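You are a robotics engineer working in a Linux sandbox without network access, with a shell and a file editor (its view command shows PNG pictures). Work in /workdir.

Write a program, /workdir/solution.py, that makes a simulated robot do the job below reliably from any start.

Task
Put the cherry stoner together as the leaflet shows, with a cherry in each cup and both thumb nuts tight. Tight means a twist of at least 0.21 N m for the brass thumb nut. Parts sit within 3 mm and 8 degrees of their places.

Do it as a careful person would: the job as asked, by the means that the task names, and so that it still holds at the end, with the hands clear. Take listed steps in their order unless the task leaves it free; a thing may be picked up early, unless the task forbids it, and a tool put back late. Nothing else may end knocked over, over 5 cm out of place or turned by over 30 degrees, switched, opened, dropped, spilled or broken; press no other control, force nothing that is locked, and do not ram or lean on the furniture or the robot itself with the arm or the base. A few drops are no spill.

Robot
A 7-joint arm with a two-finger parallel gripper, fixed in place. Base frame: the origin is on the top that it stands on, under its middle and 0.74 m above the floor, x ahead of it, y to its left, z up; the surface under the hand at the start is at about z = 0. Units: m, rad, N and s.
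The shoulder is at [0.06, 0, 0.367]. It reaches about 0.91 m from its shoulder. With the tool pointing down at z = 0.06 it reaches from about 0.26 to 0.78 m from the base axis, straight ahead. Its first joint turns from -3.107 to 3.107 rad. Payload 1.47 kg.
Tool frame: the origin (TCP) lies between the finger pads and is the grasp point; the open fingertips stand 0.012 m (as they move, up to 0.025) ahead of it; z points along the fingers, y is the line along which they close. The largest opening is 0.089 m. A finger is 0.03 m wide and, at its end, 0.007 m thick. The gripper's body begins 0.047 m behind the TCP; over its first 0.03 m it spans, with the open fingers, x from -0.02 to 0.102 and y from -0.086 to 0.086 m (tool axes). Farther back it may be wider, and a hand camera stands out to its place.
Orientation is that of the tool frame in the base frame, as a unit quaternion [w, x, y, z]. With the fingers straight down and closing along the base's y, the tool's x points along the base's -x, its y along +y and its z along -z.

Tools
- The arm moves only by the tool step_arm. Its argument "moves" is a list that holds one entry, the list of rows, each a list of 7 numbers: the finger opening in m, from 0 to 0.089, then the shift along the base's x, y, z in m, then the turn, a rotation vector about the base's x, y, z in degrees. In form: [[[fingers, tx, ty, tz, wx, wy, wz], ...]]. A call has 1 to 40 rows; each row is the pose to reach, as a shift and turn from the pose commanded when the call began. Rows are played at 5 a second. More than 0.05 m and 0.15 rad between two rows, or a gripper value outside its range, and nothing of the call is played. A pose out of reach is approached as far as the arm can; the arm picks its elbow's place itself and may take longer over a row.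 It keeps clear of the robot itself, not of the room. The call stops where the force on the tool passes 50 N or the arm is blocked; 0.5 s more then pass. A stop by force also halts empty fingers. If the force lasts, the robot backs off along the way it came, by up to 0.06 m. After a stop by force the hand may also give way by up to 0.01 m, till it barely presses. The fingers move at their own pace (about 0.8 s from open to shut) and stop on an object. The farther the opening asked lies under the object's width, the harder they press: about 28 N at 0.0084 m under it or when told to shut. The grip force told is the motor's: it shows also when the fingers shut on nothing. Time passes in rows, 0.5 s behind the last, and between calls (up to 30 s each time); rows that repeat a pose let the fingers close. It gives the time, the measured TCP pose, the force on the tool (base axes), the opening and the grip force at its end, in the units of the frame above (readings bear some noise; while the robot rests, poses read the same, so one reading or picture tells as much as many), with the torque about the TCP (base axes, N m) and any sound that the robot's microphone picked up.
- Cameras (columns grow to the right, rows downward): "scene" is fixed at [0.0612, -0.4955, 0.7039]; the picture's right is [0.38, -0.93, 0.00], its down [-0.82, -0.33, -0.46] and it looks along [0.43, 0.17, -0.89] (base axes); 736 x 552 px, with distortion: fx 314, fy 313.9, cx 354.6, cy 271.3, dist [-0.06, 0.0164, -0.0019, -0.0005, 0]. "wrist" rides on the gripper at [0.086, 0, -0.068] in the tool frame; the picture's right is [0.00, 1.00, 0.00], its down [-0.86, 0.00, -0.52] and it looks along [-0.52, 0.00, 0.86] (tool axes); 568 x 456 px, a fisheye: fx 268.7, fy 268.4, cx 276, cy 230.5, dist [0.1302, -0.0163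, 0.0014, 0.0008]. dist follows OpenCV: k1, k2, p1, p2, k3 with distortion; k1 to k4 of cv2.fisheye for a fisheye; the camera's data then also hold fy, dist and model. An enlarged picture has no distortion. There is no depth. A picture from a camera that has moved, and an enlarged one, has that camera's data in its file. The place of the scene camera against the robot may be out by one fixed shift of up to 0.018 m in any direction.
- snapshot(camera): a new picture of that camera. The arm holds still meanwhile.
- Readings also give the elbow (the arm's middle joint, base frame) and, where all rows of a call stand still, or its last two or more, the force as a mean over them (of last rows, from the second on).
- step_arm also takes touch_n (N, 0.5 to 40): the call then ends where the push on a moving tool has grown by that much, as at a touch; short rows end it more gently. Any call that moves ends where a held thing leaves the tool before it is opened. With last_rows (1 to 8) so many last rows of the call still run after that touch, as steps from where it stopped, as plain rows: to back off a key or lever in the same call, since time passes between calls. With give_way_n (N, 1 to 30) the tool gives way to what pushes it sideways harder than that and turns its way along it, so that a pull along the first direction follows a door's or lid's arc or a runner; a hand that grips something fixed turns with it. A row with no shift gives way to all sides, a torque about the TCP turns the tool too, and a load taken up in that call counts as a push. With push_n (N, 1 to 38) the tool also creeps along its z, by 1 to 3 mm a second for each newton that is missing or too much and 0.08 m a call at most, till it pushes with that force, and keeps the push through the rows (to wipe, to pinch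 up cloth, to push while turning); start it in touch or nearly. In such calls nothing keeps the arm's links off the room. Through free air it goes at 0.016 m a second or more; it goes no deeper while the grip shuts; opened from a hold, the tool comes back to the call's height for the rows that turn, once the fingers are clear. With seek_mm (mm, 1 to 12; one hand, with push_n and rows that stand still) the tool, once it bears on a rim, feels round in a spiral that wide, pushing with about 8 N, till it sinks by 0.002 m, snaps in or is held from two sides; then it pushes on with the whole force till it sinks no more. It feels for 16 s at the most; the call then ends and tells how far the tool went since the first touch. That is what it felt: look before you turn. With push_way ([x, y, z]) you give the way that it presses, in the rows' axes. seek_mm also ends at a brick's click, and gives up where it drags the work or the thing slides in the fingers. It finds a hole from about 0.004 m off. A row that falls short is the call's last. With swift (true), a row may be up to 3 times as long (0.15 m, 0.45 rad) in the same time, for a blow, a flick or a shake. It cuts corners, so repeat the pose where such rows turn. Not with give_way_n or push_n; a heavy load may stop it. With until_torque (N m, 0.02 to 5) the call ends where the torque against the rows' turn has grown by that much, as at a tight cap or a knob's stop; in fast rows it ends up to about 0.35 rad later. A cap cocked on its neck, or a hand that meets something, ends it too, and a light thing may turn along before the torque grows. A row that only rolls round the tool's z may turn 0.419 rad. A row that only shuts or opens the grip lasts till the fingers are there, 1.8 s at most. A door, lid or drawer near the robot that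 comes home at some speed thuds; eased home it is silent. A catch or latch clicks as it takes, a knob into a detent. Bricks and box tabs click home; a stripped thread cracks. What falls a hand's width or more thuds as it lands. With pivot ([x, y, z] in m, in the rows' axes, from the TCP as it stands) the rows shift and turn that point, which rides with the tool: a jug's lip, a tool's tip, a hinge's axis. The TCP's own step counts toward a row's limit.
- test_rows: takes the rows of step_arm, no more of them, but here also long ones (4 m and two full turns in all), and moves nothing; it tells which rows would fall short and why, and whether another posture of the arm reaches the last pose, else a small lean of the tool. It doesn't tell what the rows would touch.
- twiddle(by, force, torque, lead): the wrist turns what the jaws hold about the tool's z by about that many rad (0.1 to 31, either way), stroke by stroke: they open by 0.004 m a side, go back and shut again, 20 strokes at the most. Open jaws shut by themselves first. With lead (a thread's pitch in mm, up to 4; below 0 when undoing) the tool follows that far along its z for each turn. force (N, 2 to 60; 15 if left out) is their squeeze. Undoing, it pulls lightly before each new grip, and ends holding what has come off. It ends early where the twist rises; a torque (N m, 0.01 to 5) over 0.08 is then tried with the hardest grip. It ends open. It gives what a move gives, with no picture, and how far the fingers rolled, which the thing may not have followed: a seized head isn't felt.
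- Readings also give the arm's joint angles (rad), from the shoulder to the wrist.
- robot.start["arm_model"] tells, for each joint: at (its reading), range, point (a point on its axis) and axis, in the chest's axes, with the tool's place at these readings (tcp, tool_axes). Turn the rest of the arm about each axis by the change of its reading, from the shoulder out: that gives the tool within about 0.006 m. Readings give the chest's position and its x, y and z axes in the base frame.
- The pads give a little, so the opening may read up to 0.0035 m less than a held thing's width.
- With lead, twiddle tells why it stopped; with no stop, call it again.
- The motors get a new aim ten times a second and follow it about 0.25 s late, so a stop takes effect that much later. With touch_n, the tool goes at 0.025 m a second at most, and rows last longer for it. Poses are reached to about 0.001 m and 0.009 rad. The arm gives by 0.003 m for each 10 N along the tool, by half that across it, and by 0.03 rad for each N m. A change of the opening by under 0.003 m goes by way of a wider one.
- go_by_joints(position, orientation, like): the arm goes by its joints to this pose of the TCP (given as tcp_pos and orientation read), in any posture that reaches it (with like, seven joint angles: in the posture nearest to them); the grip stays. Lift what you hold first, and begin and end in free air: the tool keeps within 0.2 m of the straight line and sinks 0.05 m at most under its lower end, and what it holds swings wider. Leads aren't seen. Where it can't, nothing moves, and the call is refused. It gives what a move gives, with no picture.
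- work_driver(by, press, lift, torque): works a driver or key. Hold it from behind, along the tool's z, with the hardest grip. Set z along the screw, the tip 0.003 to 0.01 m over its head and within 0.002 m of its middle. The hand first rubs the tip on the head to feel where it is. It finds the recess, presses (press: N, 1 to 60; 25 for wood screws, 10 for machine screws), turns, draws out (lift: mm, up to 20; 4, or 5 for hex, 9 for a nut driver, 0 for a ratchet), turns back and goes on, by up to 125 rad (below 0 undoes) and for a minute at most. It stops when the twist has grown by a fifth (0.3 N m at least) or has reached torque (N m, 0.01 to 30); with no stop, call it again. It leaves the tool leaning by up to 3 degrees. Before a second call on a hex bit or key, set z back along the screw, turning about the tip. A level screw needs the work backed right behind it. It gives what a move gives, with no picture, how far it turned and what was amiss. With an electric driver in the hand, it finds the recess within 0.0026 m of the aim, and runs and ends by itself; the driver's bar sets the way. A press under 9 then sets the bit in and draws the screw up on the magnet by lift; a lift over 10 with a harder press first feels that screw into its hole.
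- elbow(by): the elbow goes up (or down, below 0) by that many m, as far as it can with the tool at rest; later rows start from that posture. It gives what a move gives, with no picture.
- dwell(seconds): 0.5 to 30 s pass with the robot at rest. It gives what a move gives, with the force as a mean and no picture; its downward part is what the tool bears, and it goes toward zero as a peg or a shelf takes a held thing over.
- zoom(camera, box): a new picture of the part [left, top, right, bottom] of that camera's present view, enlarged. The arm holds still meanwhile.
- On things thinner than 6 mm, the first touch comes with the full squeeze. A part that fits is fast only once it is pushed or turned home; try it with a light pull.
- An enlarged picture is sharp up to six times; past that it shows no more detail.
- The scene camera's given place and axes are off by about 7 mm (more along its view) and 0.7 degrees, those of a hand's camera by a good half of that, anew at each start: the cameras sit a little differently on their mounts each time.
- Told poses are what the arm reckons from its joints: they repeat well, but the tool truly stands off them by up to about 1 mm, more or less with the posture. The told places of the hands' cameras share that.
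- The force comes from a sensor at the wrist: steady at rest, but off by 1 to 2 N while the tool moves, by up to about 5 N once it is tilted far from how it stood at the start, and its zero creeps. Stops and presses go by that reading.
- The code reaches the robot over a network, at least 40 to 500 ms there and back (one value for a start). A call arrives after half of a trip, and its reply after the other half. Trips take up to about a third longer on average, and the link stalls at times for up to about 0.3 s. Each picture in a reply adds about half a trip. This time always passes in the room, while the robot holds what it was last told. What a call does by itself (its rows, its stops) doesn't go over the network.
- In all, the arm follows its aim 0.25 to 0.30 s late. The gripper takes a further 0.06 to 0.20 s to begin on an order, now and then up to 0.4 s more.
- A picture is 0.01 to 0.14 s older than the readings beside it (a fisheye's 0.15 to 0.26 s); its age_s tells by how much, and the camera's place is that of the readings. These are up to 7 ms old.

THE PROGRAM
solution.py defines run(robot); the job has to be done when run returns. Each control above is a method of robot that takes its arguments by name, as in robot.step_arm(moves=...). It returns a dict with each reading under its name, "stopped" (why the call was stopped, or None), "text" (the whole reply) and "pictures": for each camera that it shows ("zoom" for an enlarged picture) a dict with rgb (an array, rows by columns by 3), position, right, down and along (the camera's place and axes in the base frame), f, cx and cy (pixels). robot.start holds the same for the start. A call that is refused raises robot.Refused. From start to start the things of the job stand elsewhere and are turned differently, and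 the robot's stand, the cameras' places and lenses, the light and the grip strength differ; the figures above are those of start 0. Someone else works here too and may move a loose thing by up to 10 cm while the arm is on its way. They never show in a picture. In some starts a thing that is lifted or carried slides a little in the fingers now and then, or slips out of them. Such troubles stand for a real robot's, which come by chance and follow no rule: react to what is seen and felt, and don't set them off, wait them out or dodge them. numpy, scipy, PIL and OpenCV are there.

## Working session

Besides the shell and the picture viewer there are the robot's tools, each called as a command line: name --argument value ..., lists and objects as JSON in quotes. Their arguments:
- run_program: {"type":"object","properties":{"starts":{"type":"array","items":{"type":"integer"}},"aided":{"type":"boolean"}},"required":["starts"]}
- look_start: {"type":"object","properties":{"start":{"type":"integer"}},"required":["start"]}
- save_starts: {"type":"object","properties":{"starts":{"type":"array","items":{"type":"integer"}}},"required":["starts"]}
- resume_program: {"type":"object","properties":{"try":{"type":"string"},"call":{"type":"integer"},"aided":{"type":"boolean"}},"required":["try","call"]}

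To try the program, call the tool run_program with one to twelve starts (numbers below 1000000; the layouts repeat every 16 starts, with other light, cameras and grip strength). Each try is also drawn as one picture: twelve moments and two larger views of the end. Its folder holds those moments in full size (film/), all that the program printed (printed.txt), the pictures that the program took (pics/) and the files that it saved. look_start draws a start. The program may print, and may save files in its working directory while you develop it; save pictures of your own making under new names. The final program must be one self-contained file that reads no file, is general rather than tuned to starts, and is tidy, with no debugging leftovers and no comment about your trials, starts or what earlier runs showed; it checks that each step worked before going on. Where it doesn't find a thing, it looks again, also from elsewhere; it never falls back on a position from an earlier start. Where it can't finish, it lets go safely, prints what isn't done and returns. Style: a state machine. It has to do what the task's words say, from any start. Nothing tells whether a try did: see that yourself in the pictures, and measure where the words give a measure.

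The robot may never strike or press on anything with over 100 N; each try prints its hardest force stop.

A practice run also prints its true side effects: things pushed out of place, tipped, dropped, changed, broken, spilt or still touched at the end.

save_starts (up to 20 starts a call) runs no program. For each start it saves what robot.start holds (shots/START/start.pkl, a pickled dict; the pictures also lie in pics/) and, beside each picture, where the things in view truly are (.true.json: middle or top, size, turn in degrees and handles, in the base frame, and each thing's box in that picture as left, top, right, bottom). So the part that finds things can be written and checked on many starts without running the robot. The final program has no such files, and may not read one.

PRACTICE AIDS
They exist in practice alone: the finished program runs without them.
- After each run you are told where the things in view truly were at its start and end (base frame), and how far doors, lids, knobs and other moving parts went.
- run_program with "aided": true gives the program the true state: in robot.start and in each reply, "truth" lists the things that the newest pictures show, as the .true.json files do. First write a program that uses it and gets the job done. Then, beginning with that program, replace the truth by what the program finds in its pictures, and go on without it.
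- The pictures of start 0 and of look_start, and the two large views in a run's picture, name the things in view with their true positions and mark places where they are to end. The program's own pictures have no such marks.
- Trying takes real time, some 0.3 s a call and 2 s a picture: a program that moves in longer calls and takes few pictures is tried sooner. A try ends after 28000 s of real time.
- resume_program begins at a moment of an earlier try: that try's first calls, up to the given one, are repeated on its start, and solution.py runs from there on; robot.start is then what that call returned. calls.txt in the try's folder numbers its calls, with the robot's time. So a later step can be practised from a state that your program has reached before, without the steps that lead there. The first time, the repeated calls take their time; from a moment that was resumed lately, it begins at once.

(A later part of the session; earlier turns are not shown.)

run_program --starts '[133,135,136,137,138,139,140,141,142,143]' --aided false

```text
start 133: the program ran to its end; ended at 1379 s after 846 calls; force stops 0; side effects: none; picture: runs/029_start133/film.png
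truly, at the start (base frame, m): white stone tub middle [0.72, -0.179, 0.018], turned 52.0 degrees; white cup plate middle [0.549, -0.381, 0.012], turned 180.0 degrees; ripe cherry middle [0.209, -0.274, 0.014], turned 150.0 degrees; ripe cherry middle [0.165, -0.249, 0.014], turned -143.0 degrees; ripe cherry middle [0.122, -0.224, 0.014], turned -76.0 degrees; ripe cherry middle [0.238, -0.231, 0.014], turned -9.0 degrees; ripe cherry middle [0.194, -0.203, 0.014], turned 58.0 degrees; ripe cherry middle [0.148, -0.177, 0.014], turned 125.0 degrees; clear splash guard middle [0.752, -0.394, 0.014], turned -170.0 degrees; red punch head middle [0.31, -0.375, 0.038], turned 180.0 degrees; coil spring middle [0.315, -0.457, 0.025], turned 160.0 degrees; coil spring middle [0.082, -0.497, 0.037], turned 4.0 degrees; brass thumb nut middle [0.373, -0.445, 0.008], turned -29.0 degrees; brass thumb nut middle [0.009, -0.437, 0.008], turned -81.0 degrees; shallow cherry dish middle [0.179, -0.227, 0.006], turned 149.0 degrees
truly, at the end (base frame, m): white stone tub middle [0.439, -0.225, 0.028], turned -1.0 degrees; white cup plate middle [0.44, -0.225, 0.058], turned 180.0 degrees; ripe cherry middle [0.402, -0.205, 0.062], turned -25.0 degrees; ripe cherry middle [0.44, -0.205, 0.062], turned -48.0 degrees; ripe cherry middle [0.478, -0.206, 0.062], turned 17.0 degrees; ripe cherry middle [0.402, -0.245, 0.062], turned 14.0 degrees; ripe cherry middle [0.44, -0.245, 0.062], turned 157.0 degrees; ripe cherry middle [0.479, -0.246, 0.063], turned 142.0 degrees; clear splash guard middle [0.441, -0.226, 0.066], turned -180.0 degrees; red punch head middle [0.44, -0.226, 0.121], turned 180.0 degrees; coil spring middle [0.352, -0.225, 0.095], turned 70.0 degrees;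 brass thumb nut middle [0.528, -0.225, 0.135], turned -141.0 degrees; brass thumb nut middle [0.352, -0.225, 0.135], turned -92.0 degrees; shallow cherry dish middle [0.179, -0.227, 0.006], turned 149.0 degrees
The stoner is put together and both nuts are tight.

start 135: the program ran to its end; ended at 1678 s after 894 calls; force stops 0; side effects: none; picture: runs/029_start135/film.png
truly, at the start (base frame, m): white stone tub middle [0.551, 0.007, 0.018], turned -33.0 degrees; white cup plate middle [0.533, -0.303, 0.012], turned -173.0 degrees; ripe cherry middle [0.246, -0.248, 0.014], turned 178.0 degrees; ripe cherry middle [0.195, -0.247, 0.014], turned -115.0 degrees; ripe cherry middle [0.145, -0.245, 0.014], turned -48.0 degrees; ripe cherry middle [0.251, -0.196, 0.014], turned 19.0 degrees; ripe cherry middle [0.199, -0.193, 0.014], turned 86.0 degrees; ripe cherry middle [0.146, -0.191, 0.014], turned 153.0 degrees; clear splash guard middle [0.744, -0.416, 0.014], turned 38.0 degrees; red punch head middle [0.359, -0.313, 0.038], turned -95.0 degrees; coil spring middle [0.248, -0.37, 0.025], turned -143.0 degrees; coil spring middle [0.053, -0.275, 0.025], turned 118.0 degrees; brass thumb nut middle [0.039, -0.356, 0.008], turned -93.0 degrees; brass thumb nut middle [0.216, -0.113, 0.008], turned 29.0 degrees
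truly, at the end (base frame, m): white stone tub middle [0.441, -0.174, 0.028], turned 0.0 degrees; white cup plate middle [0.44, -0.176, 0.058], turned 180.0 degrees; ripe cherry middle [0.402, -0.156, 0.062], turned -21.0 degrees; ripe cherry middle [0.44, -0.155, 0.062], turned -60.0 degrees; ripe cherry middle [0.478, -0.156, 0.063], turned -15.0 degrees; ripe cherry middle [0.402, -0.196, 0.062], turned -12.0 degrees; ripe cherry middle [0.441, -0.195, 0.063], turned 169.0 degrees; ripe cherry middle [0.479, -0.195, 0.063], turned -123.0 degrees; clear splash guard middle [0.441, -0.176, 0.066], turned 0.0 degrees; red punch head middle [0.44, -0.176, 0.121], turned 0.0 degrees; coil spring middle [0.352, -0.174, 0.095], turned 127.0 degrees; brass thumb nut middle [0.352, -0.175, 0.135], turned -109.0 degrees; brass thumb nut middle [0.528, -0.175, 0.135], turned 45.0 degrees; shallow cherry dish middle [0.197, -0.22, 0.006], turned 177.0 degrees
The stoner is put together and both nuts are tight.

start 136: the program ran to its end; ended at 1664 s after 905 calls; force stops 0; side effects: none; picture: runs/029_start136/film.png
truly, at the start (base frame, m): white stone tub middle [0.725, -0.11, 0.018], turned -55.0 degrees; white cup plate middle [0.629, -0.385, 0.012], turned 7.0 degrees; ripe cherry middle [0.244, -0.211, 0.014], turned 153.0 degrees; ripe cherry middle [0.198, -0.19, 0.014], turned -140.0 degrees; ripe cherry middle [0.154, -0.167, 0.014], turned -73.0 degrees; ripe cherry middle [0.27, -0.167, 0.014], turned -6.0 degrees; ripe cherry middle [0.224, -0.142, 0.014], turned 61.0 degrees; ripe cherry middle [0.177, -0.118, 0.014], turned 128.0 degrees; clear splash guard middle [0.815, -0.36, 0.014], turned -70.0 degrees; red punch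 head middle [0.383, -0.355, 0.038], turned 154.0 degrees; coil spring middle [0.206, -0.472, 0.025], turned 3.0 degrees; coil spring middle [0.245, -0.503, 0.025], turned -67.0 degrees; brass thumb nut middle [0.154, -0.415, 0.01], turned 124.0 degrees; brass thumb nut middle [0.064, -0.412, 0.008], turned -155.0 degrees; peg board middle [0.204, -0.362, 0.013], turned -168.0 degrees; stoner leaflet middle [0.49, -0.579, 0.133], turned 180.0 degrees
truly, at the end (base frame, m): white stone tub middle [0.49, -0.225, 0.028], turned 0.0 degrees; white cup plate middle [0.491, -0.225, 0.058], turned 0.0 degrees; ripe cherry middle [0.453, -0.205, 0.062], turned -114.0 degrees; ripe cherry middle [0.49, -0.205, 0.062], turned -60.0 degrees; ripe cherry middle [0.53, -0.205, 0.062], turned 6.0 degrees; ripe cherry middle [0.452, -0.246, 0.062], turned -10.0 degrees; ripe cherry middle [0.491, -0.245, 0.062], turned 159.0 degrees; ripe cherry middle [0.529, -0.246, 0.063], turned 103.0 degrees; clear splash guard middle [0.492, -0.224, 0.066], turned 0.0 degrees; red punch head middle [0.49, -0.226, 0.121], turned 180.0 degrees; brass thumb nut middle [0.578, -0.225, 0.135], turned -116.0 degrees; brass thumb nut middle [0.402, -0.225, 0.135], turned 173.0 degrees; shallow cherry dish middle [0.211, -0.166, 0.006], turned 153.0 degrees
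The stoner is put together and both nuts are tight.

start 137: the program ran to its end; ended at 1548 s after 928 calls; force stops 0; side effects: none; picture: runs/029_start137/film.png
truly, at the start (base frame, m): white stone tub middle [0.76, -0.102, 0.018], turned -169.0 degrees; white cup plate middle [0.638, -0.343, 0.012], turned 180.0 degrees; ripe cherry middle [0.359, -0.174, 0.014], turned -173.0 degrees; ripe cherry middle [0.309, -0.181, 0.014], turned -106.0 degrees; ripe cherry middle [0.259, -0.188, 0.014], turned -39.0 degrees; ripe cherry middle [0.355, -0.122, 0.014], turned 28.0 degrees; ripe cherry middle [0.303, -0.127, 0.014], turned 95.0 degrees; ripe cherry middle [0.251, -0.134, 0.014], turned 162.0 degrees; clear splash guard middle [0.835, -0.306, 0.014], turned 156.0 degrees; red punch head middle [0.406, -0.328, 0.038], turned 180.0 degrees; coil spring middle [0.293, -0.467, 0.025], turned -40.0 degrees; coil spring middle [0.445, -0.384, 0.025], turned 165.0 degrees; brass thumb nut middle [0.501, -0.248, 0.008], turned 125.0 degrees; brass thumb nut middle [0.177, -0.452, 0.008], turned 44.0 degrees; shallow cherry dish middle [0.306, -0.154, 0.006], turned -173.0 degrees; peg board middle [0.228, -0.35, 0.013], turned -180.0 degrees
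truly, at the end (base frame, m): white stone tub middle [0.54, -0.175, 0.028], turned 180.0 degrees; white cup plate middle [0.54, -0.174, 0.058], turned -180.0 degrees; ripe cherry middle [0.502, -0.194, 0.062], turned -107.0 degrees; ripe cherry middle [0.54, -0.194, 0.063], turned -35.0 degrees; ripe cherry middle [0.578, -0.195, 0.062], turned 32.0 degrees; ripe cherry middle [0.503, -0.155, 0.062], turned 79.0 degrees; ripe cherry middle [0.54, -0.155, 0.063], turned 149.0 degrees; ripe cherry middle [0.579, -0.154, 0.062], turned 125.0 degrees; clear splash guard middle [0.541, -0.175, 0.066], turned -180.0 degrees; red punch head middle [0.54, -0.176, 0.121], turned 180.0 degrees; coil spring middle [0.453, -0.175, 0.095], turned -72.0 degrees; coil spring middle [0.628, -0.175, 0.095], turned 75.0 degrees; brass thumb nut middle [0.628, -0.175, 0.135], turned 179.0 degrees; brass thumb nut middle [0.452, -0.175, 0.135], turned 7.0 degrees; shallow cherry dish middle [0.306, -0.154, 0.006], turned -173.0 degrees
The stoner is put together and both nuts are tight.

start 138: the program ran to its end; ended at 1778 s after 1287 calls; force stops 1, the hardest at 50 N; side effects: none; picture: runs/029_start138/film.png
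truly, at the start (base frame, m): white stone tub middle [0.751, -0.095, 0.018], turned 149.0 degrees; white cup plate middle [0.595, -0.347, 0.012], turned 180.0 degrees; ripe cherry middle [0.273, -0.172, 0.014], turned 179.0 degrees; ripe cherry middle [0.222, -0.172, 0.014], turned -114.0 degrees; ripe cherry middle [0.172, -0.171, 0.014], turned -47.0 degrees; ripe cherry middle [0.276, -0.12, 0.014], turned 20.0 degrees; ripe cherry middle [0.224, -0.118, 0.014], turned 87.0 degrees; ripe cherry middle [0.171, -0.117, 0.014], turned 154.0 degrees; clear splash guard middle [0.786, -0.316, 0.014], turned -59.0 degrees; red punch head middle [0.346, -0.333, 0.038], turned 179.0 degrees; coil spring middle [0.215, -0.409, 0.025], turned 19.0 degrees; coil spring middle [0.451, -0.403, 0.025], turned 72.0 degrees; brass thumb nut middle [0.374, -0.155, 0.011], turned 139.0 degrees; brass thumb nut middle [0.195, -0.066, 0.008], turned 64.0 degrees; shallow cherry dish middle [0.223, -0.145, 0.006], turned 179.0 degrees
truly, at the end (base frame, m): white stone tub middle [0.49, -0.175, 0.028], turned 179.0 degrees; white cup plate middle [0.49, -0.174, 0.058], turned -180.0 degrees; ripe cherry middle [0.453, -0.194, 0.062], turned -127.0 degrees; ripe cherry middle [0.491, -0.195, 0.062], turned -37.0 degrees; ripe cherry middle [0.528, -0.195, 0.062], turned 21.0 degrees; ripe cherry middle [0.452, -0.154, 0.062], turned -101.0 degrees; ripe cherry middle [0.491, -0.154, 0.062], turned 153.0 degrees; ripe cherry middle [0.529, -0.155, 0.063], turned 143.0 degrees; clear splash guard middle [0.491, -0.174, 0.066], turned 0.0 degrees; red punch head middle [0.49, -0.176, 0.122], turned 180.0 degrees; coil spring middle [0.402, -0.175, 0.095], turned 82.0 degrees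; coil spring middle [0.577, -0.175, 0.095], turned 6.0 degrees; brass thumb nut middle [0.402, -0.175, 0.136], turned 75.0 degrees; brass thumb nut middle [0.362, 0.023, 0.015], turned -108.0 degrees
Stopped, since no nut was found. Not done: nut, nut

start 139: the program ran to its end; ended at 1578 s after 985 calls; force stops 0; side effects: none; picture: runs/029_start139/film.png
truly, at the start (base frame, m): white stone tub middle [0.62, 0.402, 0.018], turned -59.0 degrees; white cup plate middle [0.649, 0.202, 0.012], turned -138.0 degrees; ripe cherry middle [0.303, 0.048, 0.014], turned -127.0 degrees; ripe cherry middle [0.273, 0.007, 0.014], turned -60.0 degrees; ripe cherry middle [0.243, -0.033, 0.014], turned 7.0 degrees; ripe cherry middle [0.264, 0.082, 0.014], turned 74.0 degrees; ripe cherry middle [0.231, 0.041, 0.014], turned 141.0 degrees; ripe cherry middle [0.199, -0.001, 0.014], turned -152.0 degrees; clear splash guard middle [0.816, 0.356, 0.014], turned -26.0 degrees; red punch head middle [0.467, 0.034, 0.038], turned -153.0 degrees; coil spring middle [0.307, -0.149, 0.037], turned 91.0 degrees; coil spring middle [0.306, 0.165, 0.025], turned 2.0 degrees; brass thumb nut middle [0.367, 0.133, 0.008], turned 164.0 degrees; brass thumb nut middle [0.491, -0.142, 0.008], turned -99.0 degrees; shallow cherry dish middle [0.252, 0.024, 0.006], turned -128.0 degrees; cherry glaze bottle middle [0.201, -0.138, 0.064], turned -127.0 degrees
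truly, at the end (base frame, m): white stone tub middle [0.471, 0.223, 0.028], turned -135.0 degrees; white cup plate middle [0.47, 0.222, 0.058], turned -135.0 degrees; ripe cherry middle [0.458, 0.181, 0.062], turned -71.0 degrees; ripe cherry middle [0.483, 0.264, 0.062], turned -176.0 degrees; ripe cherry middle [0.457, 0.236, 0.062], turned 120.0 degrees; ripe cherry middle [0.428, 0.209, 0.062], turned -55.0 degrees; ripe cherry middle [0.484, 0.208, 0.062], turned -154.0 degrees; ripe cherry middle [0.512, 0.236, 0.062], turned -119.0 degrees; clear splash guard middle [0.469, 0.222, 0.066], turned 45.0 degrees; red punch head middle [0.469, 0.223, 0.121], turned -135.0 degrees; coil spring middle [0.533, 0.286, 0.095], turned 150.0 degrees; coil spring middle [0.408, 0.161, 0.095], turned -11.0 degrees; brass thumb nut middle [0.408, 0.16, 0.135], turned 132.0 degrees; brass thumb nut middle [0.533, 0.285, 0.135], turned -30.0 degrees; shallow cherry dish middle [0.252, 0.024, 0.006], turned -128.0 degrees
The stoner is put together and both nuts are tight.

start 140: the program ran to its end; ended at 1688 s after 885 calls; force stops 0; side effects: none; picture: runs/029_start140/film.png
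truly, at the start (base frame, m): white stone tub middle [0.622, -0.007, 0.018], turned 84.0 degrees; white cup plate middle [0.539, -0.319, 0.012], turned 179.0 degrees; ripe cherry middle [0.245, -0.245, 0.014], turned 174.0 degrees; ripe cherry middle [0.195, -0.241, 0.014], turned -119.0 degrees; ripe cherry middle [0.145, -0.235, 0.014], turned -52.0 degrees; ripe cherry middle [0.254, -0.194, 0.014], turned 15.0 degrees; ripe cherry middle [0.202, -0.187, 0.014], turned 82.0 degrees; ripe cherry middle [0.15, -0.181, 0.014], turned 149.0 degrees; clear splash guard middle [0.741, -0.375, 0.014], turned 139.0 degrees; red punch head middle [0.316, -0.334, 0.038], turned 180.0 degrees; coil spring middle [0.277, -0.405, 0.025], turned 144.0 degrees; coil spring middle [0.034, -0.39, 0.025], turned 89.0 degrees; brass thumb nut middle [0.213, -0.1, 0.008], turned -11.0 degrees; brass thumb nut middle [0.152, -0.096, 0.008], turned 93.0 degrees; peg board middle [0.128, -0.35, 0.013], turned -180.0 degrees; stoner leaflet middle [0.44, -0.529, 0.133], turned 180.0 degrees
truly, at the end (base frame, m): white stone tub middle [0.441, -0.175, 0.028], turned 0.0 degrees; white cup plate middle [0.44, -0.176, 0.058], turned 180.0 degrees; ripe cherry middle [0.401, -0.196, 0.063], turned 1.0 degrees; ripe cherry middle [0.44, -0.195, 0.062], turned 159.0 degrees; ripe cherry middle [0.479, -0.195, 0.063], turned -163.0 degrees; clear splash guard middle [0.44, -0.175, 0.066], turned 0.0 degrees; red punch head middle [0.441, -0.176, 0.121], turned -180.0 degrees; brass thumb nut middle [0.528, -0.175, 0.135], turned -16.0 degrees; brass thumb nut middle [0.352, -0.175, 0.135], turned -17.0 degrees; shallow cherry dish middle [0.198, -0.214, 0.006], turned 173.0 degrees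; stoner leaflet middle [0.44, -0.529, 0.133], turned 180.0 degrees; peg board middle [0.128, -0.35, 0.013], turned -180.0 degrees; cherry glaze bottle middle [-0.005, -0.24, 0.064], turned -172.0 degrees
The stoner is put together and both nuts are tight.

start 141: the program ran to its end; ended at 2317 s after 1833 calls; force stops 1, the hardest at 67 N; side effects: none; picture: runs/029_start141/film.png
truly, at the start (base frame, m): white stone tub middle [0.796, -0.094, 0.018], turned 38.0 degrees; white cup plate middle [0.633, -0.373, 0.012], turned -179.0 degrees; ripe cherry middle [0.335, -0.283, 0.014], turned -180.0 degrees; ripe cherry middle [0.284, -0.284, 0.014], turned -113.0 degrees; ripe cherry middle [0.234, -0.284, 0.014], turned -46.0 degrees; ripe cherry middle [0.338, -0.231, 0.014], turned 21.0 degrees; ripe cherry middle [0.285, -0.23, 0.014], turned 88.0 degrees; ripe cherry middle [0.233, -0.23, 0.014], turned 155.0 degrees; clear splash guard middle [0.825, -0.329, 0.014], turned -59.0 degrees; red punch head middle [0.412, -0.381, 0.038], turned 177.0 degrees; coil spring middle [0.544, -0.294, 0.025], turned -20.0 degrees; coil spring middle [0.423, -0.273, 0.007], turned 6.0 degrees; brass thumb nut middle [0.259, -0.16, 0.008], turned -166.0 degrees; brass thumb nut middle [0.259, -0.503, 0.008], turned 116.0 degrees; cherry glaze bottle middle [0.095, -0.29, 0.064], turned -172.0 degrees; apple glaze bottle middle [0.0, -0.36, 0.064], turned 168.0 degrees
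truly, at the end (base frame, m): white stone tub middle [0.54, -0.226, 0.028], turned -180.0 degrees; white cup plate middle [0.541, -0.225, 0.058], turned 0.0 degrees; ripe cherry middle [0.503, -0.245, 0.062], turned 152.0 degrees; ripe cherry middle [0.54, -0.246, 0.063], turned -43.0 degrees; ripe cherry middle [0.541, -0.207, 0.063], turned 98.0 degrees; ripe cherry middle [0.578, -0.246, 0.062], turned 20.0 degrees; ripe cherry middle [0.502, -0.205, 0.063], turned -129.0 degrees; ripe cherry middle [0.579, -0.206, 0.062], turned -144.0 degrees; clear splash guard middle [0.542, -0.229, 0.069], turned 0.0 degrees; red punch head middle [0.412, -0.381, 0.038], turned 177.0 degrees; coil spring middle [0.569, -0.055, 0.025], turned 38.0 degrees; coil spring middle [0.409, -0.059, 0.007], turned 88.0 degrees; brass thumb nut middle [0.259, -0.16, 0.008], turned -166.0 degrees; brass thumb nut middle [0.259, -0.503, 0.008], turned 116.0 degrees; shallow cherry dish middle [0.285, -0.257, 0.006], turned 180.0 degrees
Stopped, since the hand met something on its way to the spring. Not done: guard, spring, spring, head, nut, nut

start 142: the program ran to its end; ended at 1736 s after 974 calls; force stops 0; side effects: none; picture: runs/029_start142/film.png
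truly, at the start (base frame, m): white stone tub middle [0.719, -0.228, 0.018], turned -132.0 degrees; white cup plate middle [0.542, -0.39, 0.012], turned -172.0 degrees; ripe cherry middle [0.226, -0.296, 0.014], turned 173.0 degrees; ripe cherry middle [0.175, -0.291, 0.014], turned -120.0 degrees; ripe cherry middle [0.126, -0.285, 0.014], turned -53.0 degrees; ripe cherry middle [0.235, -0.244, 0.014], turned 14.0 degrees; ripe cherry middle [0.183, -0.237, 0.014], turned 81.0 degrees; ripe cherry middle [0.131, -0.231, 0.014], turned 148.0 degrees; clear splash guard middle [0.751, -0.403, 0.014], turned -111.0 degrees; red punch head middle [0.31, -0.375, 0.038], turned 180.0 degrees; coil spring middle [0.385, -0.231, 0.035], turned 113.0 degrees; coil spring middle [0.319, -0.29, 0.025], turned -160.0 degrees; brass thumb nut middle [0.29, -0.448, 0.008], turned -149.0 degrees; brass thumb nut middle [0.251, -0.159, 0.008], turned -136.0 degrees; cherry glaze bottle middle [-0.005, -0.29, 0.064], turned -172.0 degrees; peg board middle [0.128, -0.4, 0.013], turned -180.0 degrees
truly, at the end (base frame, m): white stone tub middle [0.441, -0.225, 0.028], turned -180.0 degrees; white cup plate middle [0.44, -0.226, 0.058], turned 180.0 degrees; ripe cherry middle [0.401, -0.246, 0.063], turned -10.0 degrees; ripe cherry middle [0.44, -0.246, 0.062], turned 157.0 degrees; ripe cherry middle [0.478, -0.246, 0.063], turned 152.0 degrees; clear splash guard middle [0.439, -0.226, 0.066], turned 180.0 degrees; red punch head middle [0.441, -0.225, 0.122], turned 180.0 degrees; brass thumb nut middle [0.352, -0.225, 0.136], turned -83.0 degrees; brass thumb nut middle [0.528, -0.225, 0.135], turned 101.0 degrees; shallow cherry dish middle [0.18, -0.264, 0.006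], turned 173.0 degrees; stoner leaflet middle [0.44, -0.579, 0.133], turned 180.0 degrees; peg board middle [0.128, -0.4, 0.013], turned -180.0 degrees; cherry glaze bottle middle [-0.005, -0.29, 0.064], turned -172.0 degrees
The stoner is put together and both nuts are tight.

start 143: the program ran to its end; ended at 1422 s after 873 calls; force stops 0; side effects: cs cherry1 broken; picture: runs/029_start143/film.png
truly, at the start (base frame, m): white stone tub middle [0.66, -0.005, 0.018], turned -21.0 degrees; white cup plate middle [0.584, -0.325, 0.012], turned -172.0 degrees; ripe cherry middle [0.319, -0.144, 0.014], turned 153.0 degrees; ripe cherry middle [0.273, -0.122, 0.014], turned -140.0 degrees; ripe cherry middle [0.229, -0.099, 0.014], turned -73.0 degrees; ripe cherry middle [0.345, -0.099, 0.014], turned -6.0 degrees; ripe cherry middle [0.299, -0.074, 0.014], turned 61.0 degrees; ripe cherry middle [0.252, -0.05, 0.014], turned 128.0 degrees; clear splash guard middle [0.798, -0.315, 0.014], turned -172.0 degrees; red punch head middle [0.36, -0.325, 0.038], turned 180.0 degrees; coil spring middle [0.093, -0.447, 0.025], turned 121.0 degrees; coil spring middle [0.356, -0.258, 0.025], turned -93.0 degrees; brass thumb nut middle [0.056, -0.353, 0.008], turned -94.0 degrees; brass thumb nut middle [0.349, -0.393, 0.008], turned -30.0 degrees; peg board middle [0.178, -0.35, 0.013], turned -180.0 degrees; cherry glaze bottle middle [0.045, -0.24, 0.064], turned -172.0 degrees
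truly, at the end (base frame, m): white stone tub middle [0.491, -0.174, 0.028], turned 0.0 degrees; white cup plate middle [0.49, -0.174, 0.058], turned -180.0 degrees; ripe cherry middle [0.452, -0.194, 0.062], turned -111.0 degrees; ripe cherry middle [0.49, -0.194, 0.062], turned -16.0 degrees; ripe cherry middle [0.528, -0.194, 0.062], turned 150.0 degrees; clear splash guard middle [0.491, -0.173, 0.066], turned 180.0 degrees; red punch head middle [0.49, -0.175, 0.121], turned 180.0 degrees; coil spring middle [0.579, -0.176, 0.095], turned 177.0 degrees; coil spring middle [0.403, -0.175, 0.095], turned -78.0 degrees; brass thumb nut middle [0.578, -0.175, 0.135], turned -73.0 degrees; brass thumb nut middle [0.402, -0.175, 0.135], turned -121.0 degrees; shallow cherry dish middle [0.286, -0.098, 0.006], turned 153.0 degrees; stoner leaflet middle [0.49, -0.529, 0.133], turned 180.0 degrees; peg board middle [0.178, -0.35, 0.013], turned -180.0 degrees; cherry glaze bottle middle [0.045, -0.24, 0.064], turned -172.0 degrees
The stoner is put together and both nuts are tight.
```

```bash
cd /workdir; ls runs/029_start143 runs/029_start143/film; sed -n 150,175p runs/029_start143/calls.txt | cut -c1-200; ls runs/029_start143/pics | sed -n 40,60p; cat runs/029_start143/pics/$(ls runs/029_start143/pics | grep json | sed -n 45p) | head -c 700; echo; grep -n "squeeze\|shut" runs/028_start1*/log.txt | grep -E "shut (19.8|17.4)" | awk '{print $(NF-2), $(NF-1), $NF}' | sort | awk '{printf "%s/%.1f/%s  ", $1,$2,$3}'
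```

```text
runs/029_start143:
calls.txt
film
film.png
pics
printed.txt
solution.py

runs/029_start143/film:
00_0s.png
01_38s.png
02_110s.png
03_156s.png
04_228s.png
05_316s.png
06_481s.png
07_665s.png
08_826s.png
09_998s.png
10_1271s.png
11_1422s.png
150 186.0 s step_arm
151 186.1 s test_rows
152 187.7 s step_arm
153 189.2 s step_arm
154 190.6 s step_arm
155 192.0 s step_arm
156 193.5 s step_arm
157 194.3 s step_arm
158 195.3 s dwell
159 195.4 s zoom
160 196.3 s step_arm
161 197.1 s step_arm
162 197.8 s step_arm
163 204.5 s step_arm
164 206.1 s step_arm
165 207.5 s step_arm
166 210.1 s step_arm
167 211.1 s dwell
168 211.1 s zoom
169 213.1 s step_arm
170 214.2 s dwell
171 214.2 s zoom
172 216.0 s go_by_joints
173 217.8 s step_arm
174 218.8 s dwell
175 218.8 s zoom
064_zoom.png
067_zoom.json
067_zoom.png
071_zoom.json
071_zoom.png
074_zoom.json
074_zoom.png
077_zoom.json
077_zoom.png
081_zoom.json
081_zoom.png
084_zoom.json
084_zoom.png
088_zoom.json
088_zoom.png
091_zoom.json
091_zoom.png
095_zoom.json
095_zoom.png
099_zoom.json
099_zoom.png
{"position": [0.4809, -0.279, 0.3632], "right": [-0.3809, -0.9246, -0.0016], "down": [-0.8374, 0.3442, 0.4246], "along": [-0.392, 0.1631, -0.9054], "f": 499.0, "cx": 510.0, "cy": 532.8, "age_s": 0.231}
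17.4/19.5/3.9  19.8/19.9/0.7  19.8/20.0/1.5  19.8/20.8/5.0  19.8/21.1/3.2  19.8/21.1/5.2  19.8/21.2/3.7  19.8/21.3/2.6  19.8/21.3/3.1  19.8/21.3/4.7  19.8/21.3/5.4  19.8/21.5/1.3  19.8/21.5/2.0  19.8/21.5/3.6  19.8/21.5/3.6  19.8/21.5/3.6  19.8/21.5/3.7  19.8/21.5/3.7  19.8/21.5/4.3  19.8/21.5/4.8  19.8/21.6/2.2  19.8/21.6/2.7  19.8/21.6/2.9  19.8/21.6/3.0  19.8/21.6/3.3  19.8/21.6/3.4  19.8/21.6/3.4  19.8/21.6/3.4  19.8/21.6/3.5  19.8/21.6/3.6  19.8/21.6/3.7  19.8/21.6/3.8  19.8/21.6/3.9  19.8/21.6/3.9  19.8/21.6/4.0  19.8/21.6/4.0  19.8/21.6/4.3  19.8/21.6/5.3  19.8/21.6/5.5  19.8/21.7/2.5  19.8/21.7/3.2  19.8/21.7/3.3  19.8/21.7/3.5  19.8/21.7/3.6  19.8/21.7/4.1  19.8/21.7/5.4  19.8/21.8/2.9  19.8/21.8/3.3  19.8/22.0/3.2  19.8/22.0/4.5  19.8/22.1/3.3  19.8/22.1/3.9  19.8/22.1/4.5  19.8/22.1/7.5  19.8/22.4/5.7  19.8/22.4/6.1  19.8/22.4/6.2  19.8/22.4/6.7  19.8/22.4/7.5  19.8/22.4/7.8  19.8/22.4/8.3  19.8/22.6/3.6  19.8/22.7/6.7  19.8/22.8/6.7  19.8/22.9/5.2  19.8/22.9/7.9  
```

View /workdir/runs/029_start141/film.png

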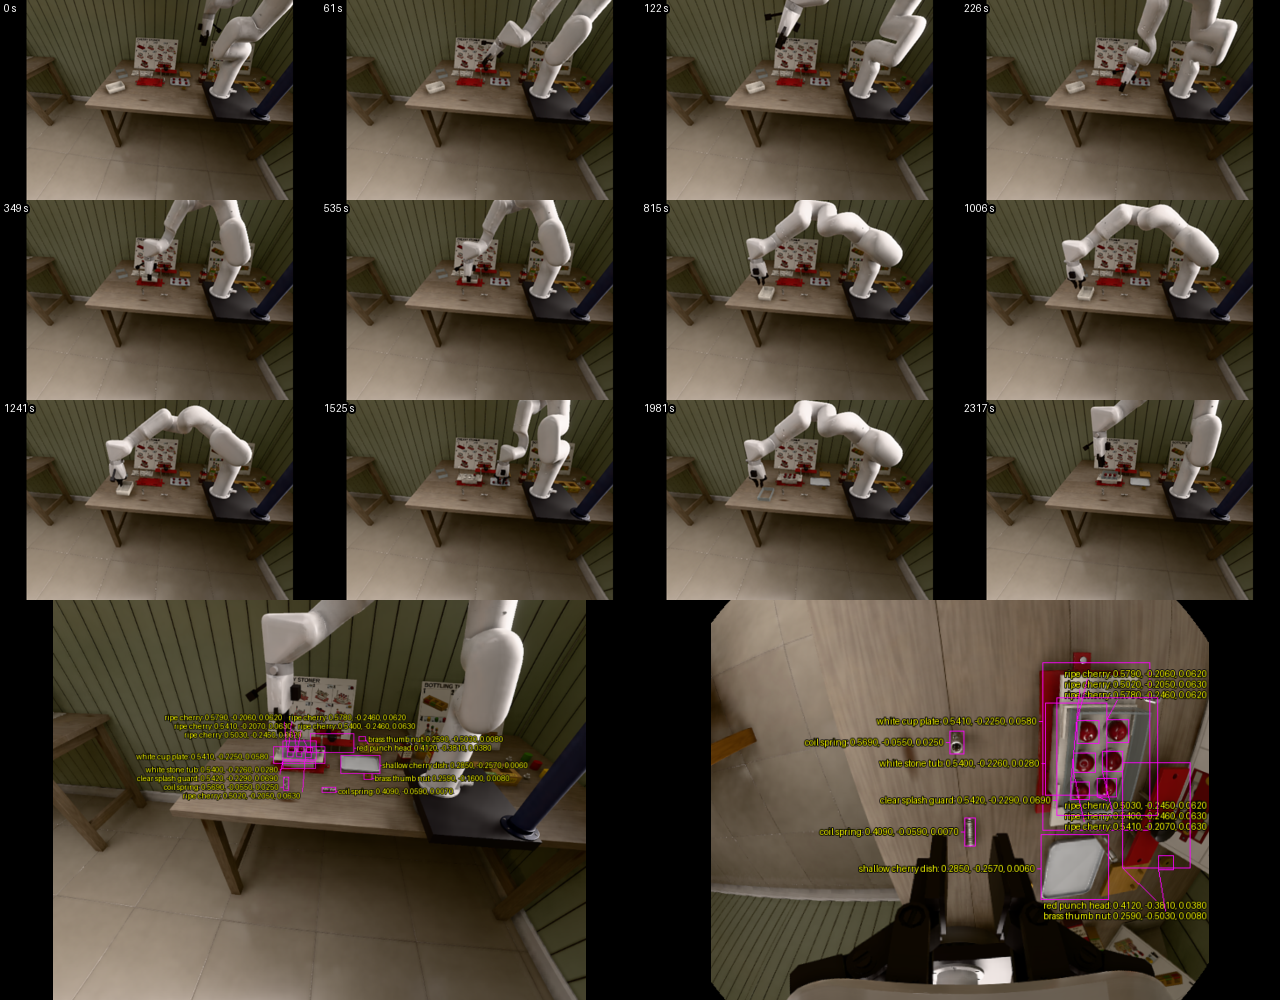

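View /workdir/runs/029_start138/film.png

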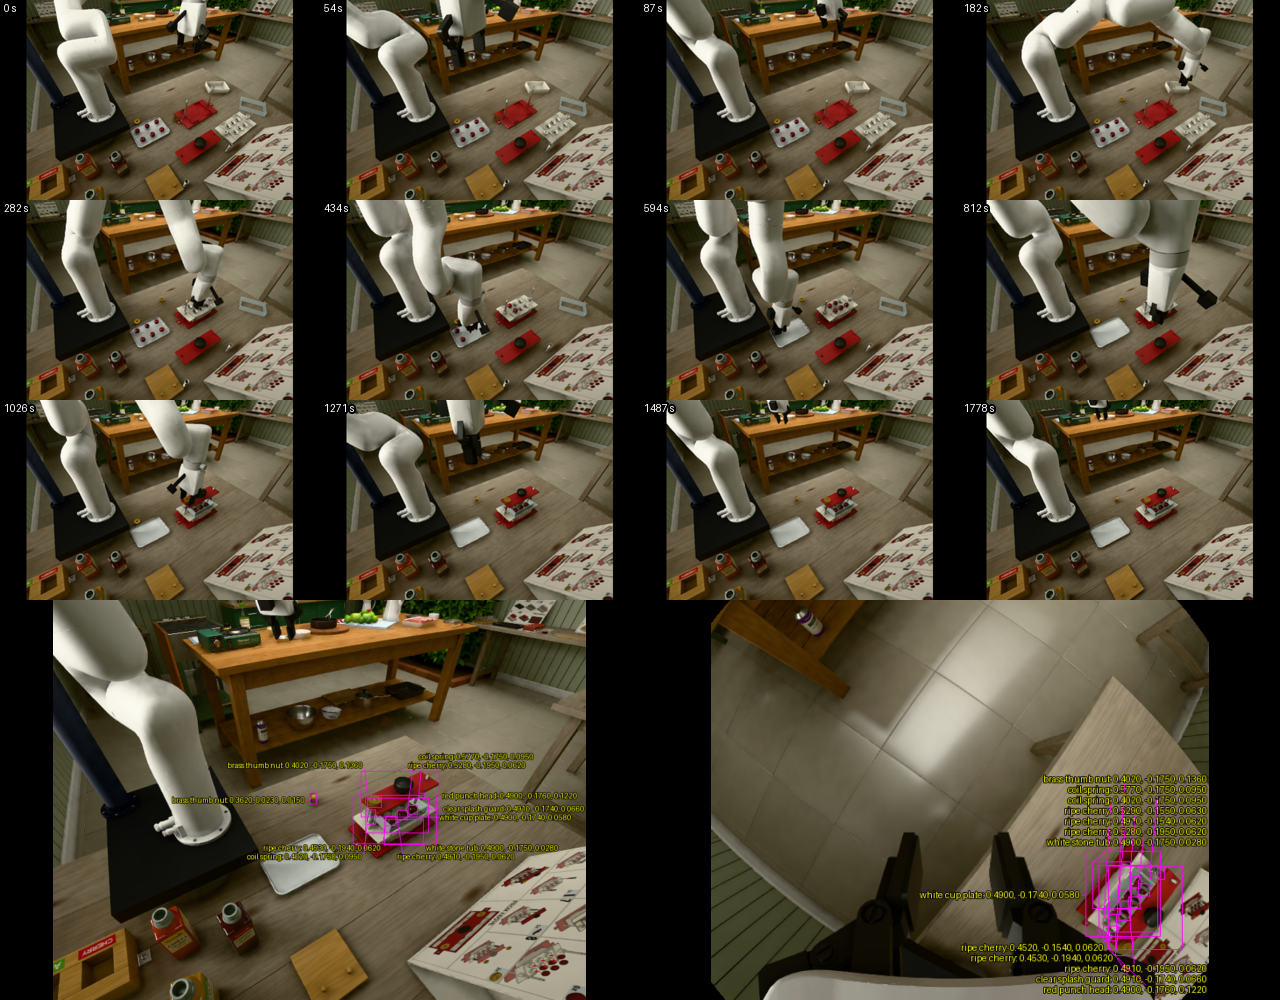

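View /workdir/runs/029_start143/film.png

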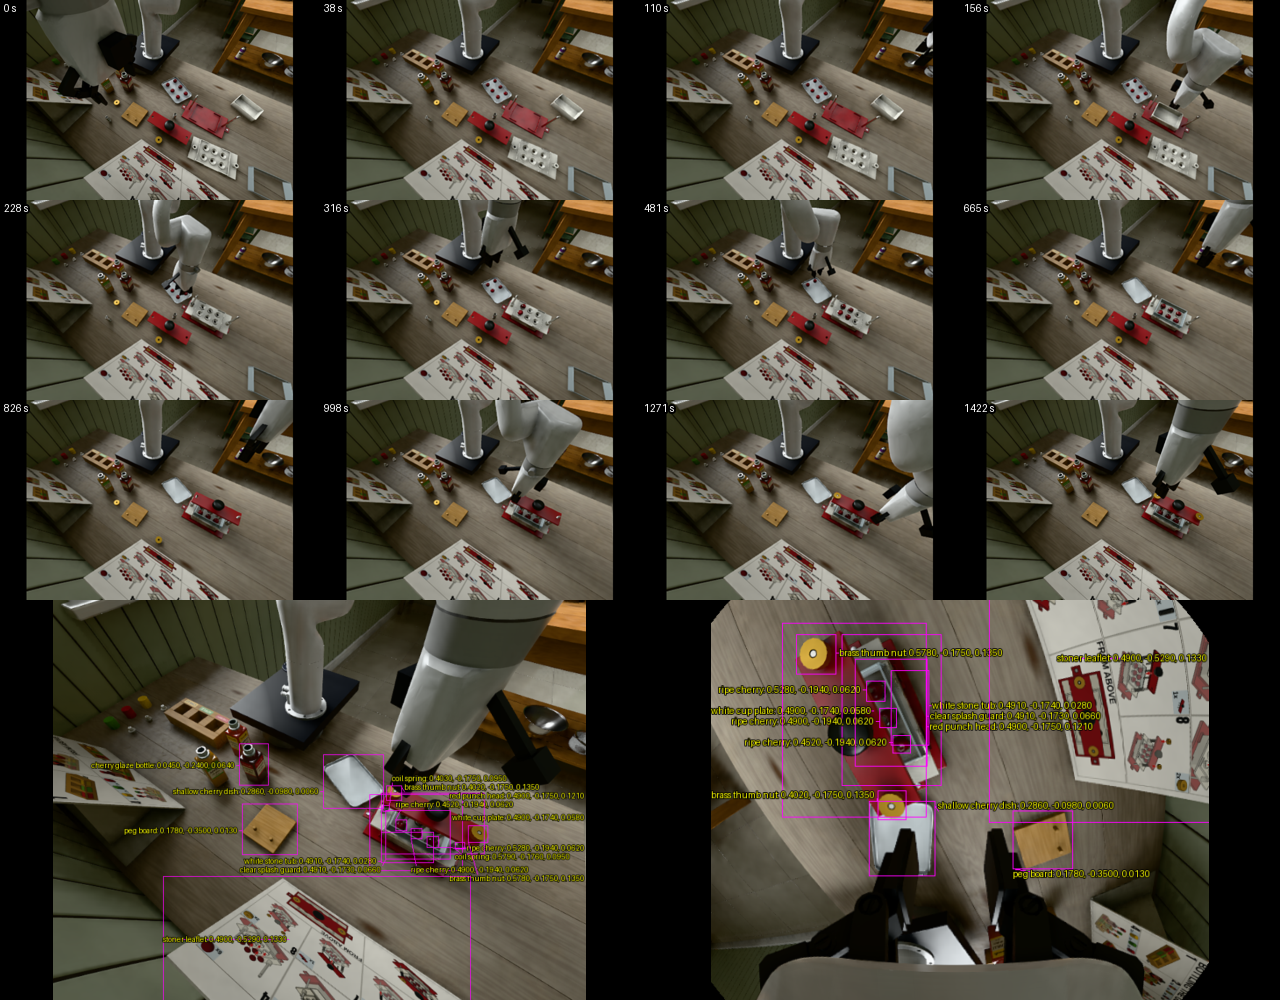

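```bash
cd /workdir && cat > tools/pp.py <<'E'
import sys,glob,cv2,numpy as np
d,lo,hi,step,out=sys.argv[1],int(sys.argv[2]),int(sys.argv[3]),int(sys.argv[4]),sys.argv[5]
T={int(l.split()[0]):l.split()[1] for l in open(f'runs/{d}/calls.txt') if l[0].isdigit()}
F=sorted((int(f.split('/')[-1].split('_')[0]),f) for f in glob.glob(f'runs/{d}/pics/*zoom.png'))
F=[(n,f) for n,f in F if lo<=float(T.get(n,0))<=hi][::step][:48]
I=[]
for n,f in F:
    im=cv2.resize(cv2.imread(f),(200,200),interpolation=cv2.INTER_AREA); cv2.putText(im,f'{n} {T.get(n)}',(2,14),0,.5,(0,255,0),1); I.append(im)
I+=[np.zeros_like(I[0])]*(-len(I)%8)
cv2.imwrite(out,np.vstack([np.hstack(I[i:i+8]) for i in range(0,len(I),8)]))
E
python tools/pp.py 029_start141 110 1300 4 viz/a.png; python tools/pp.py 029_start143 214 560 1 viz/b.png; python tools/pp.py 029_start141 1900 2320 1 viz/c.png; awk '$2>214 && $2<560 {d=$2-p; printf "%s%.1f ", ($4=="zoom"?"\n"$1" Z":substr($4,1,1)), d} {p=$2}' runs/029_start143/calls.txt
```

```text
d1.1 
171 Z0.0 g1.8 s1.8 d1.0 
175 Z0.0 s2.0 d1.0 
178 Z0.1 t1.3 s3.4 d1.0 
182 Z0.0 s0.9 s0.7 s0.8 s0.8 s4.0 d1.0 
189 Z0.0 s0.9 s1.5 d1.1 
193 Z0.0 t0.1 s2.8 t0.2 s1.4 s1.3 s0.8 s2.4 s1.4 s0.7 s2.2 s1.4 s1.3 s2.0 d1.0 
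208 Z0.1 s1.8 d1.0 
211 Z0.1 g1.8 s1.5 d1.1 
215 Z0.0 s1.8 d1.1 
218 Z0.0 t1.9 s1.7 d1.1 
222 Z0.0 s0.9 s3.9 d1.1 
226 Z0.0 s0.9 s0.7 s0.8 s0.8 s1.4 d1.1 
233 Z0.0 t0.1 s2.8 t0.2 s1.1 s1.5 s0.8 s2.4 s0.9 s0.9 s0.8 s2.2 s1.3 s1.4 s1.0 s3.0 d1.0 
250 Z0.1 s1.9 d1.1 
253 Z0.0 s1.6 d1.1 
256 Z0.0 s1.8 d1.1 
259 Z0.0 t0.8 s3.1 d1.0 
263 Z0.1 s0.9 s0.8 s0.7 s0.8 s4.0 d1.0 
270 Z0.1 s2.3 s1.2 d1.0 
274 Z0.1 t0.1 s2.8 t0.2 s1.2 s1.2 s1.1 s1.0 s1.6 s1.1 d1.1 
285 Z0.0 s2.2 d1.1 
288 Z0.0 s1.6 s1.4 s1.8 d1.0 
293 Z0.1 s1.8 d1.1 
296 Z0.0 g1.9 s1.8 d1.0 
300 Z0.0 s1.8 d1.1 
303 Z0.0 t0.8 s3.1 d1.1 
307 Z0.0 s0.9 s0.7 s4.2 d1.1 
312 Z0.0 s0.8 s0.8 s0.8 s0.8 s2.0 d1.0 
319 Z0.0 t0.2 s0.8 d1.0 
323 Z0.1 t0.2 s0.8 s1.4 s1.5 s1.4 s0.8 s2.1 s1.3 d1.1 
333 Z0.0 d1.1 
335 Z0.0 s1.5 s3.5 s1.6 d1.1 
340 Z0.0 s1.4 d1.1 
343 Z0.0 s2.0 d1.0 
346 Z0.1 s1.4 d1.0 
349 Z0.1 g1.7 s2.2 d1.0 
353 Z0.1 s2.6 d1.0 
356 Z0.1 t0.6 s3.4 d1.0 
360 Z0.1 s1.6 s0.8 s0.7 s0.8 s4.2 d1.0 
367 Z0.1 s0.8 s0.8 s0.8 s0.7 s1.4 s1.2 s1.2 d1.0 
376 Z0.0 t0.2 s2.5 t0.2 s2.2 s1.6 s3.1 s1.4 s2.2 s1.4 s1.3 s2.2 d1.1 
389 Z0.0 s1.8 d1.1 
392 Z0.0 s1.8 d1.1 
395 Z0.0 s2.6 d1.0 
398 Z0.1 t1.3 s4.3 d1.0 
402 Z0.1 s0.8 s0.9 s0.8 s0.7 s4.1 d1.1 
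409 Z0.0 s0.8 s0.8 s0.8 s0.8 s1.3 d1.1 
416 Z0.0 t0.1 s3.6 t0.2 s1.7 s1.0 s1.2 s0.8 s1.8 s1.0 s0.8 s2.2 s1.3 s1.4 s1.8 d1.0 
432 Z0.1 s1.8 d1.0 
435 Z0.1 g2.7 s1.8 d1.0 
439 Z0.1 s1.8 d1.0 
442 Z0.1 t1.0 s4.6 d1.1 
446 Z0.0 s0.8 s0.8 s0.8 s0.8 s4.1 d1.1 
453 Z0.1 s0.8 s1.5 d1.1 
457 Z0.0 t0.2 s3.5 t0.2 s1.6 s1.4 s2.1 s1.4 s0.8 s0.8 s0.8 s0.7 s2.2 s1.6 
```

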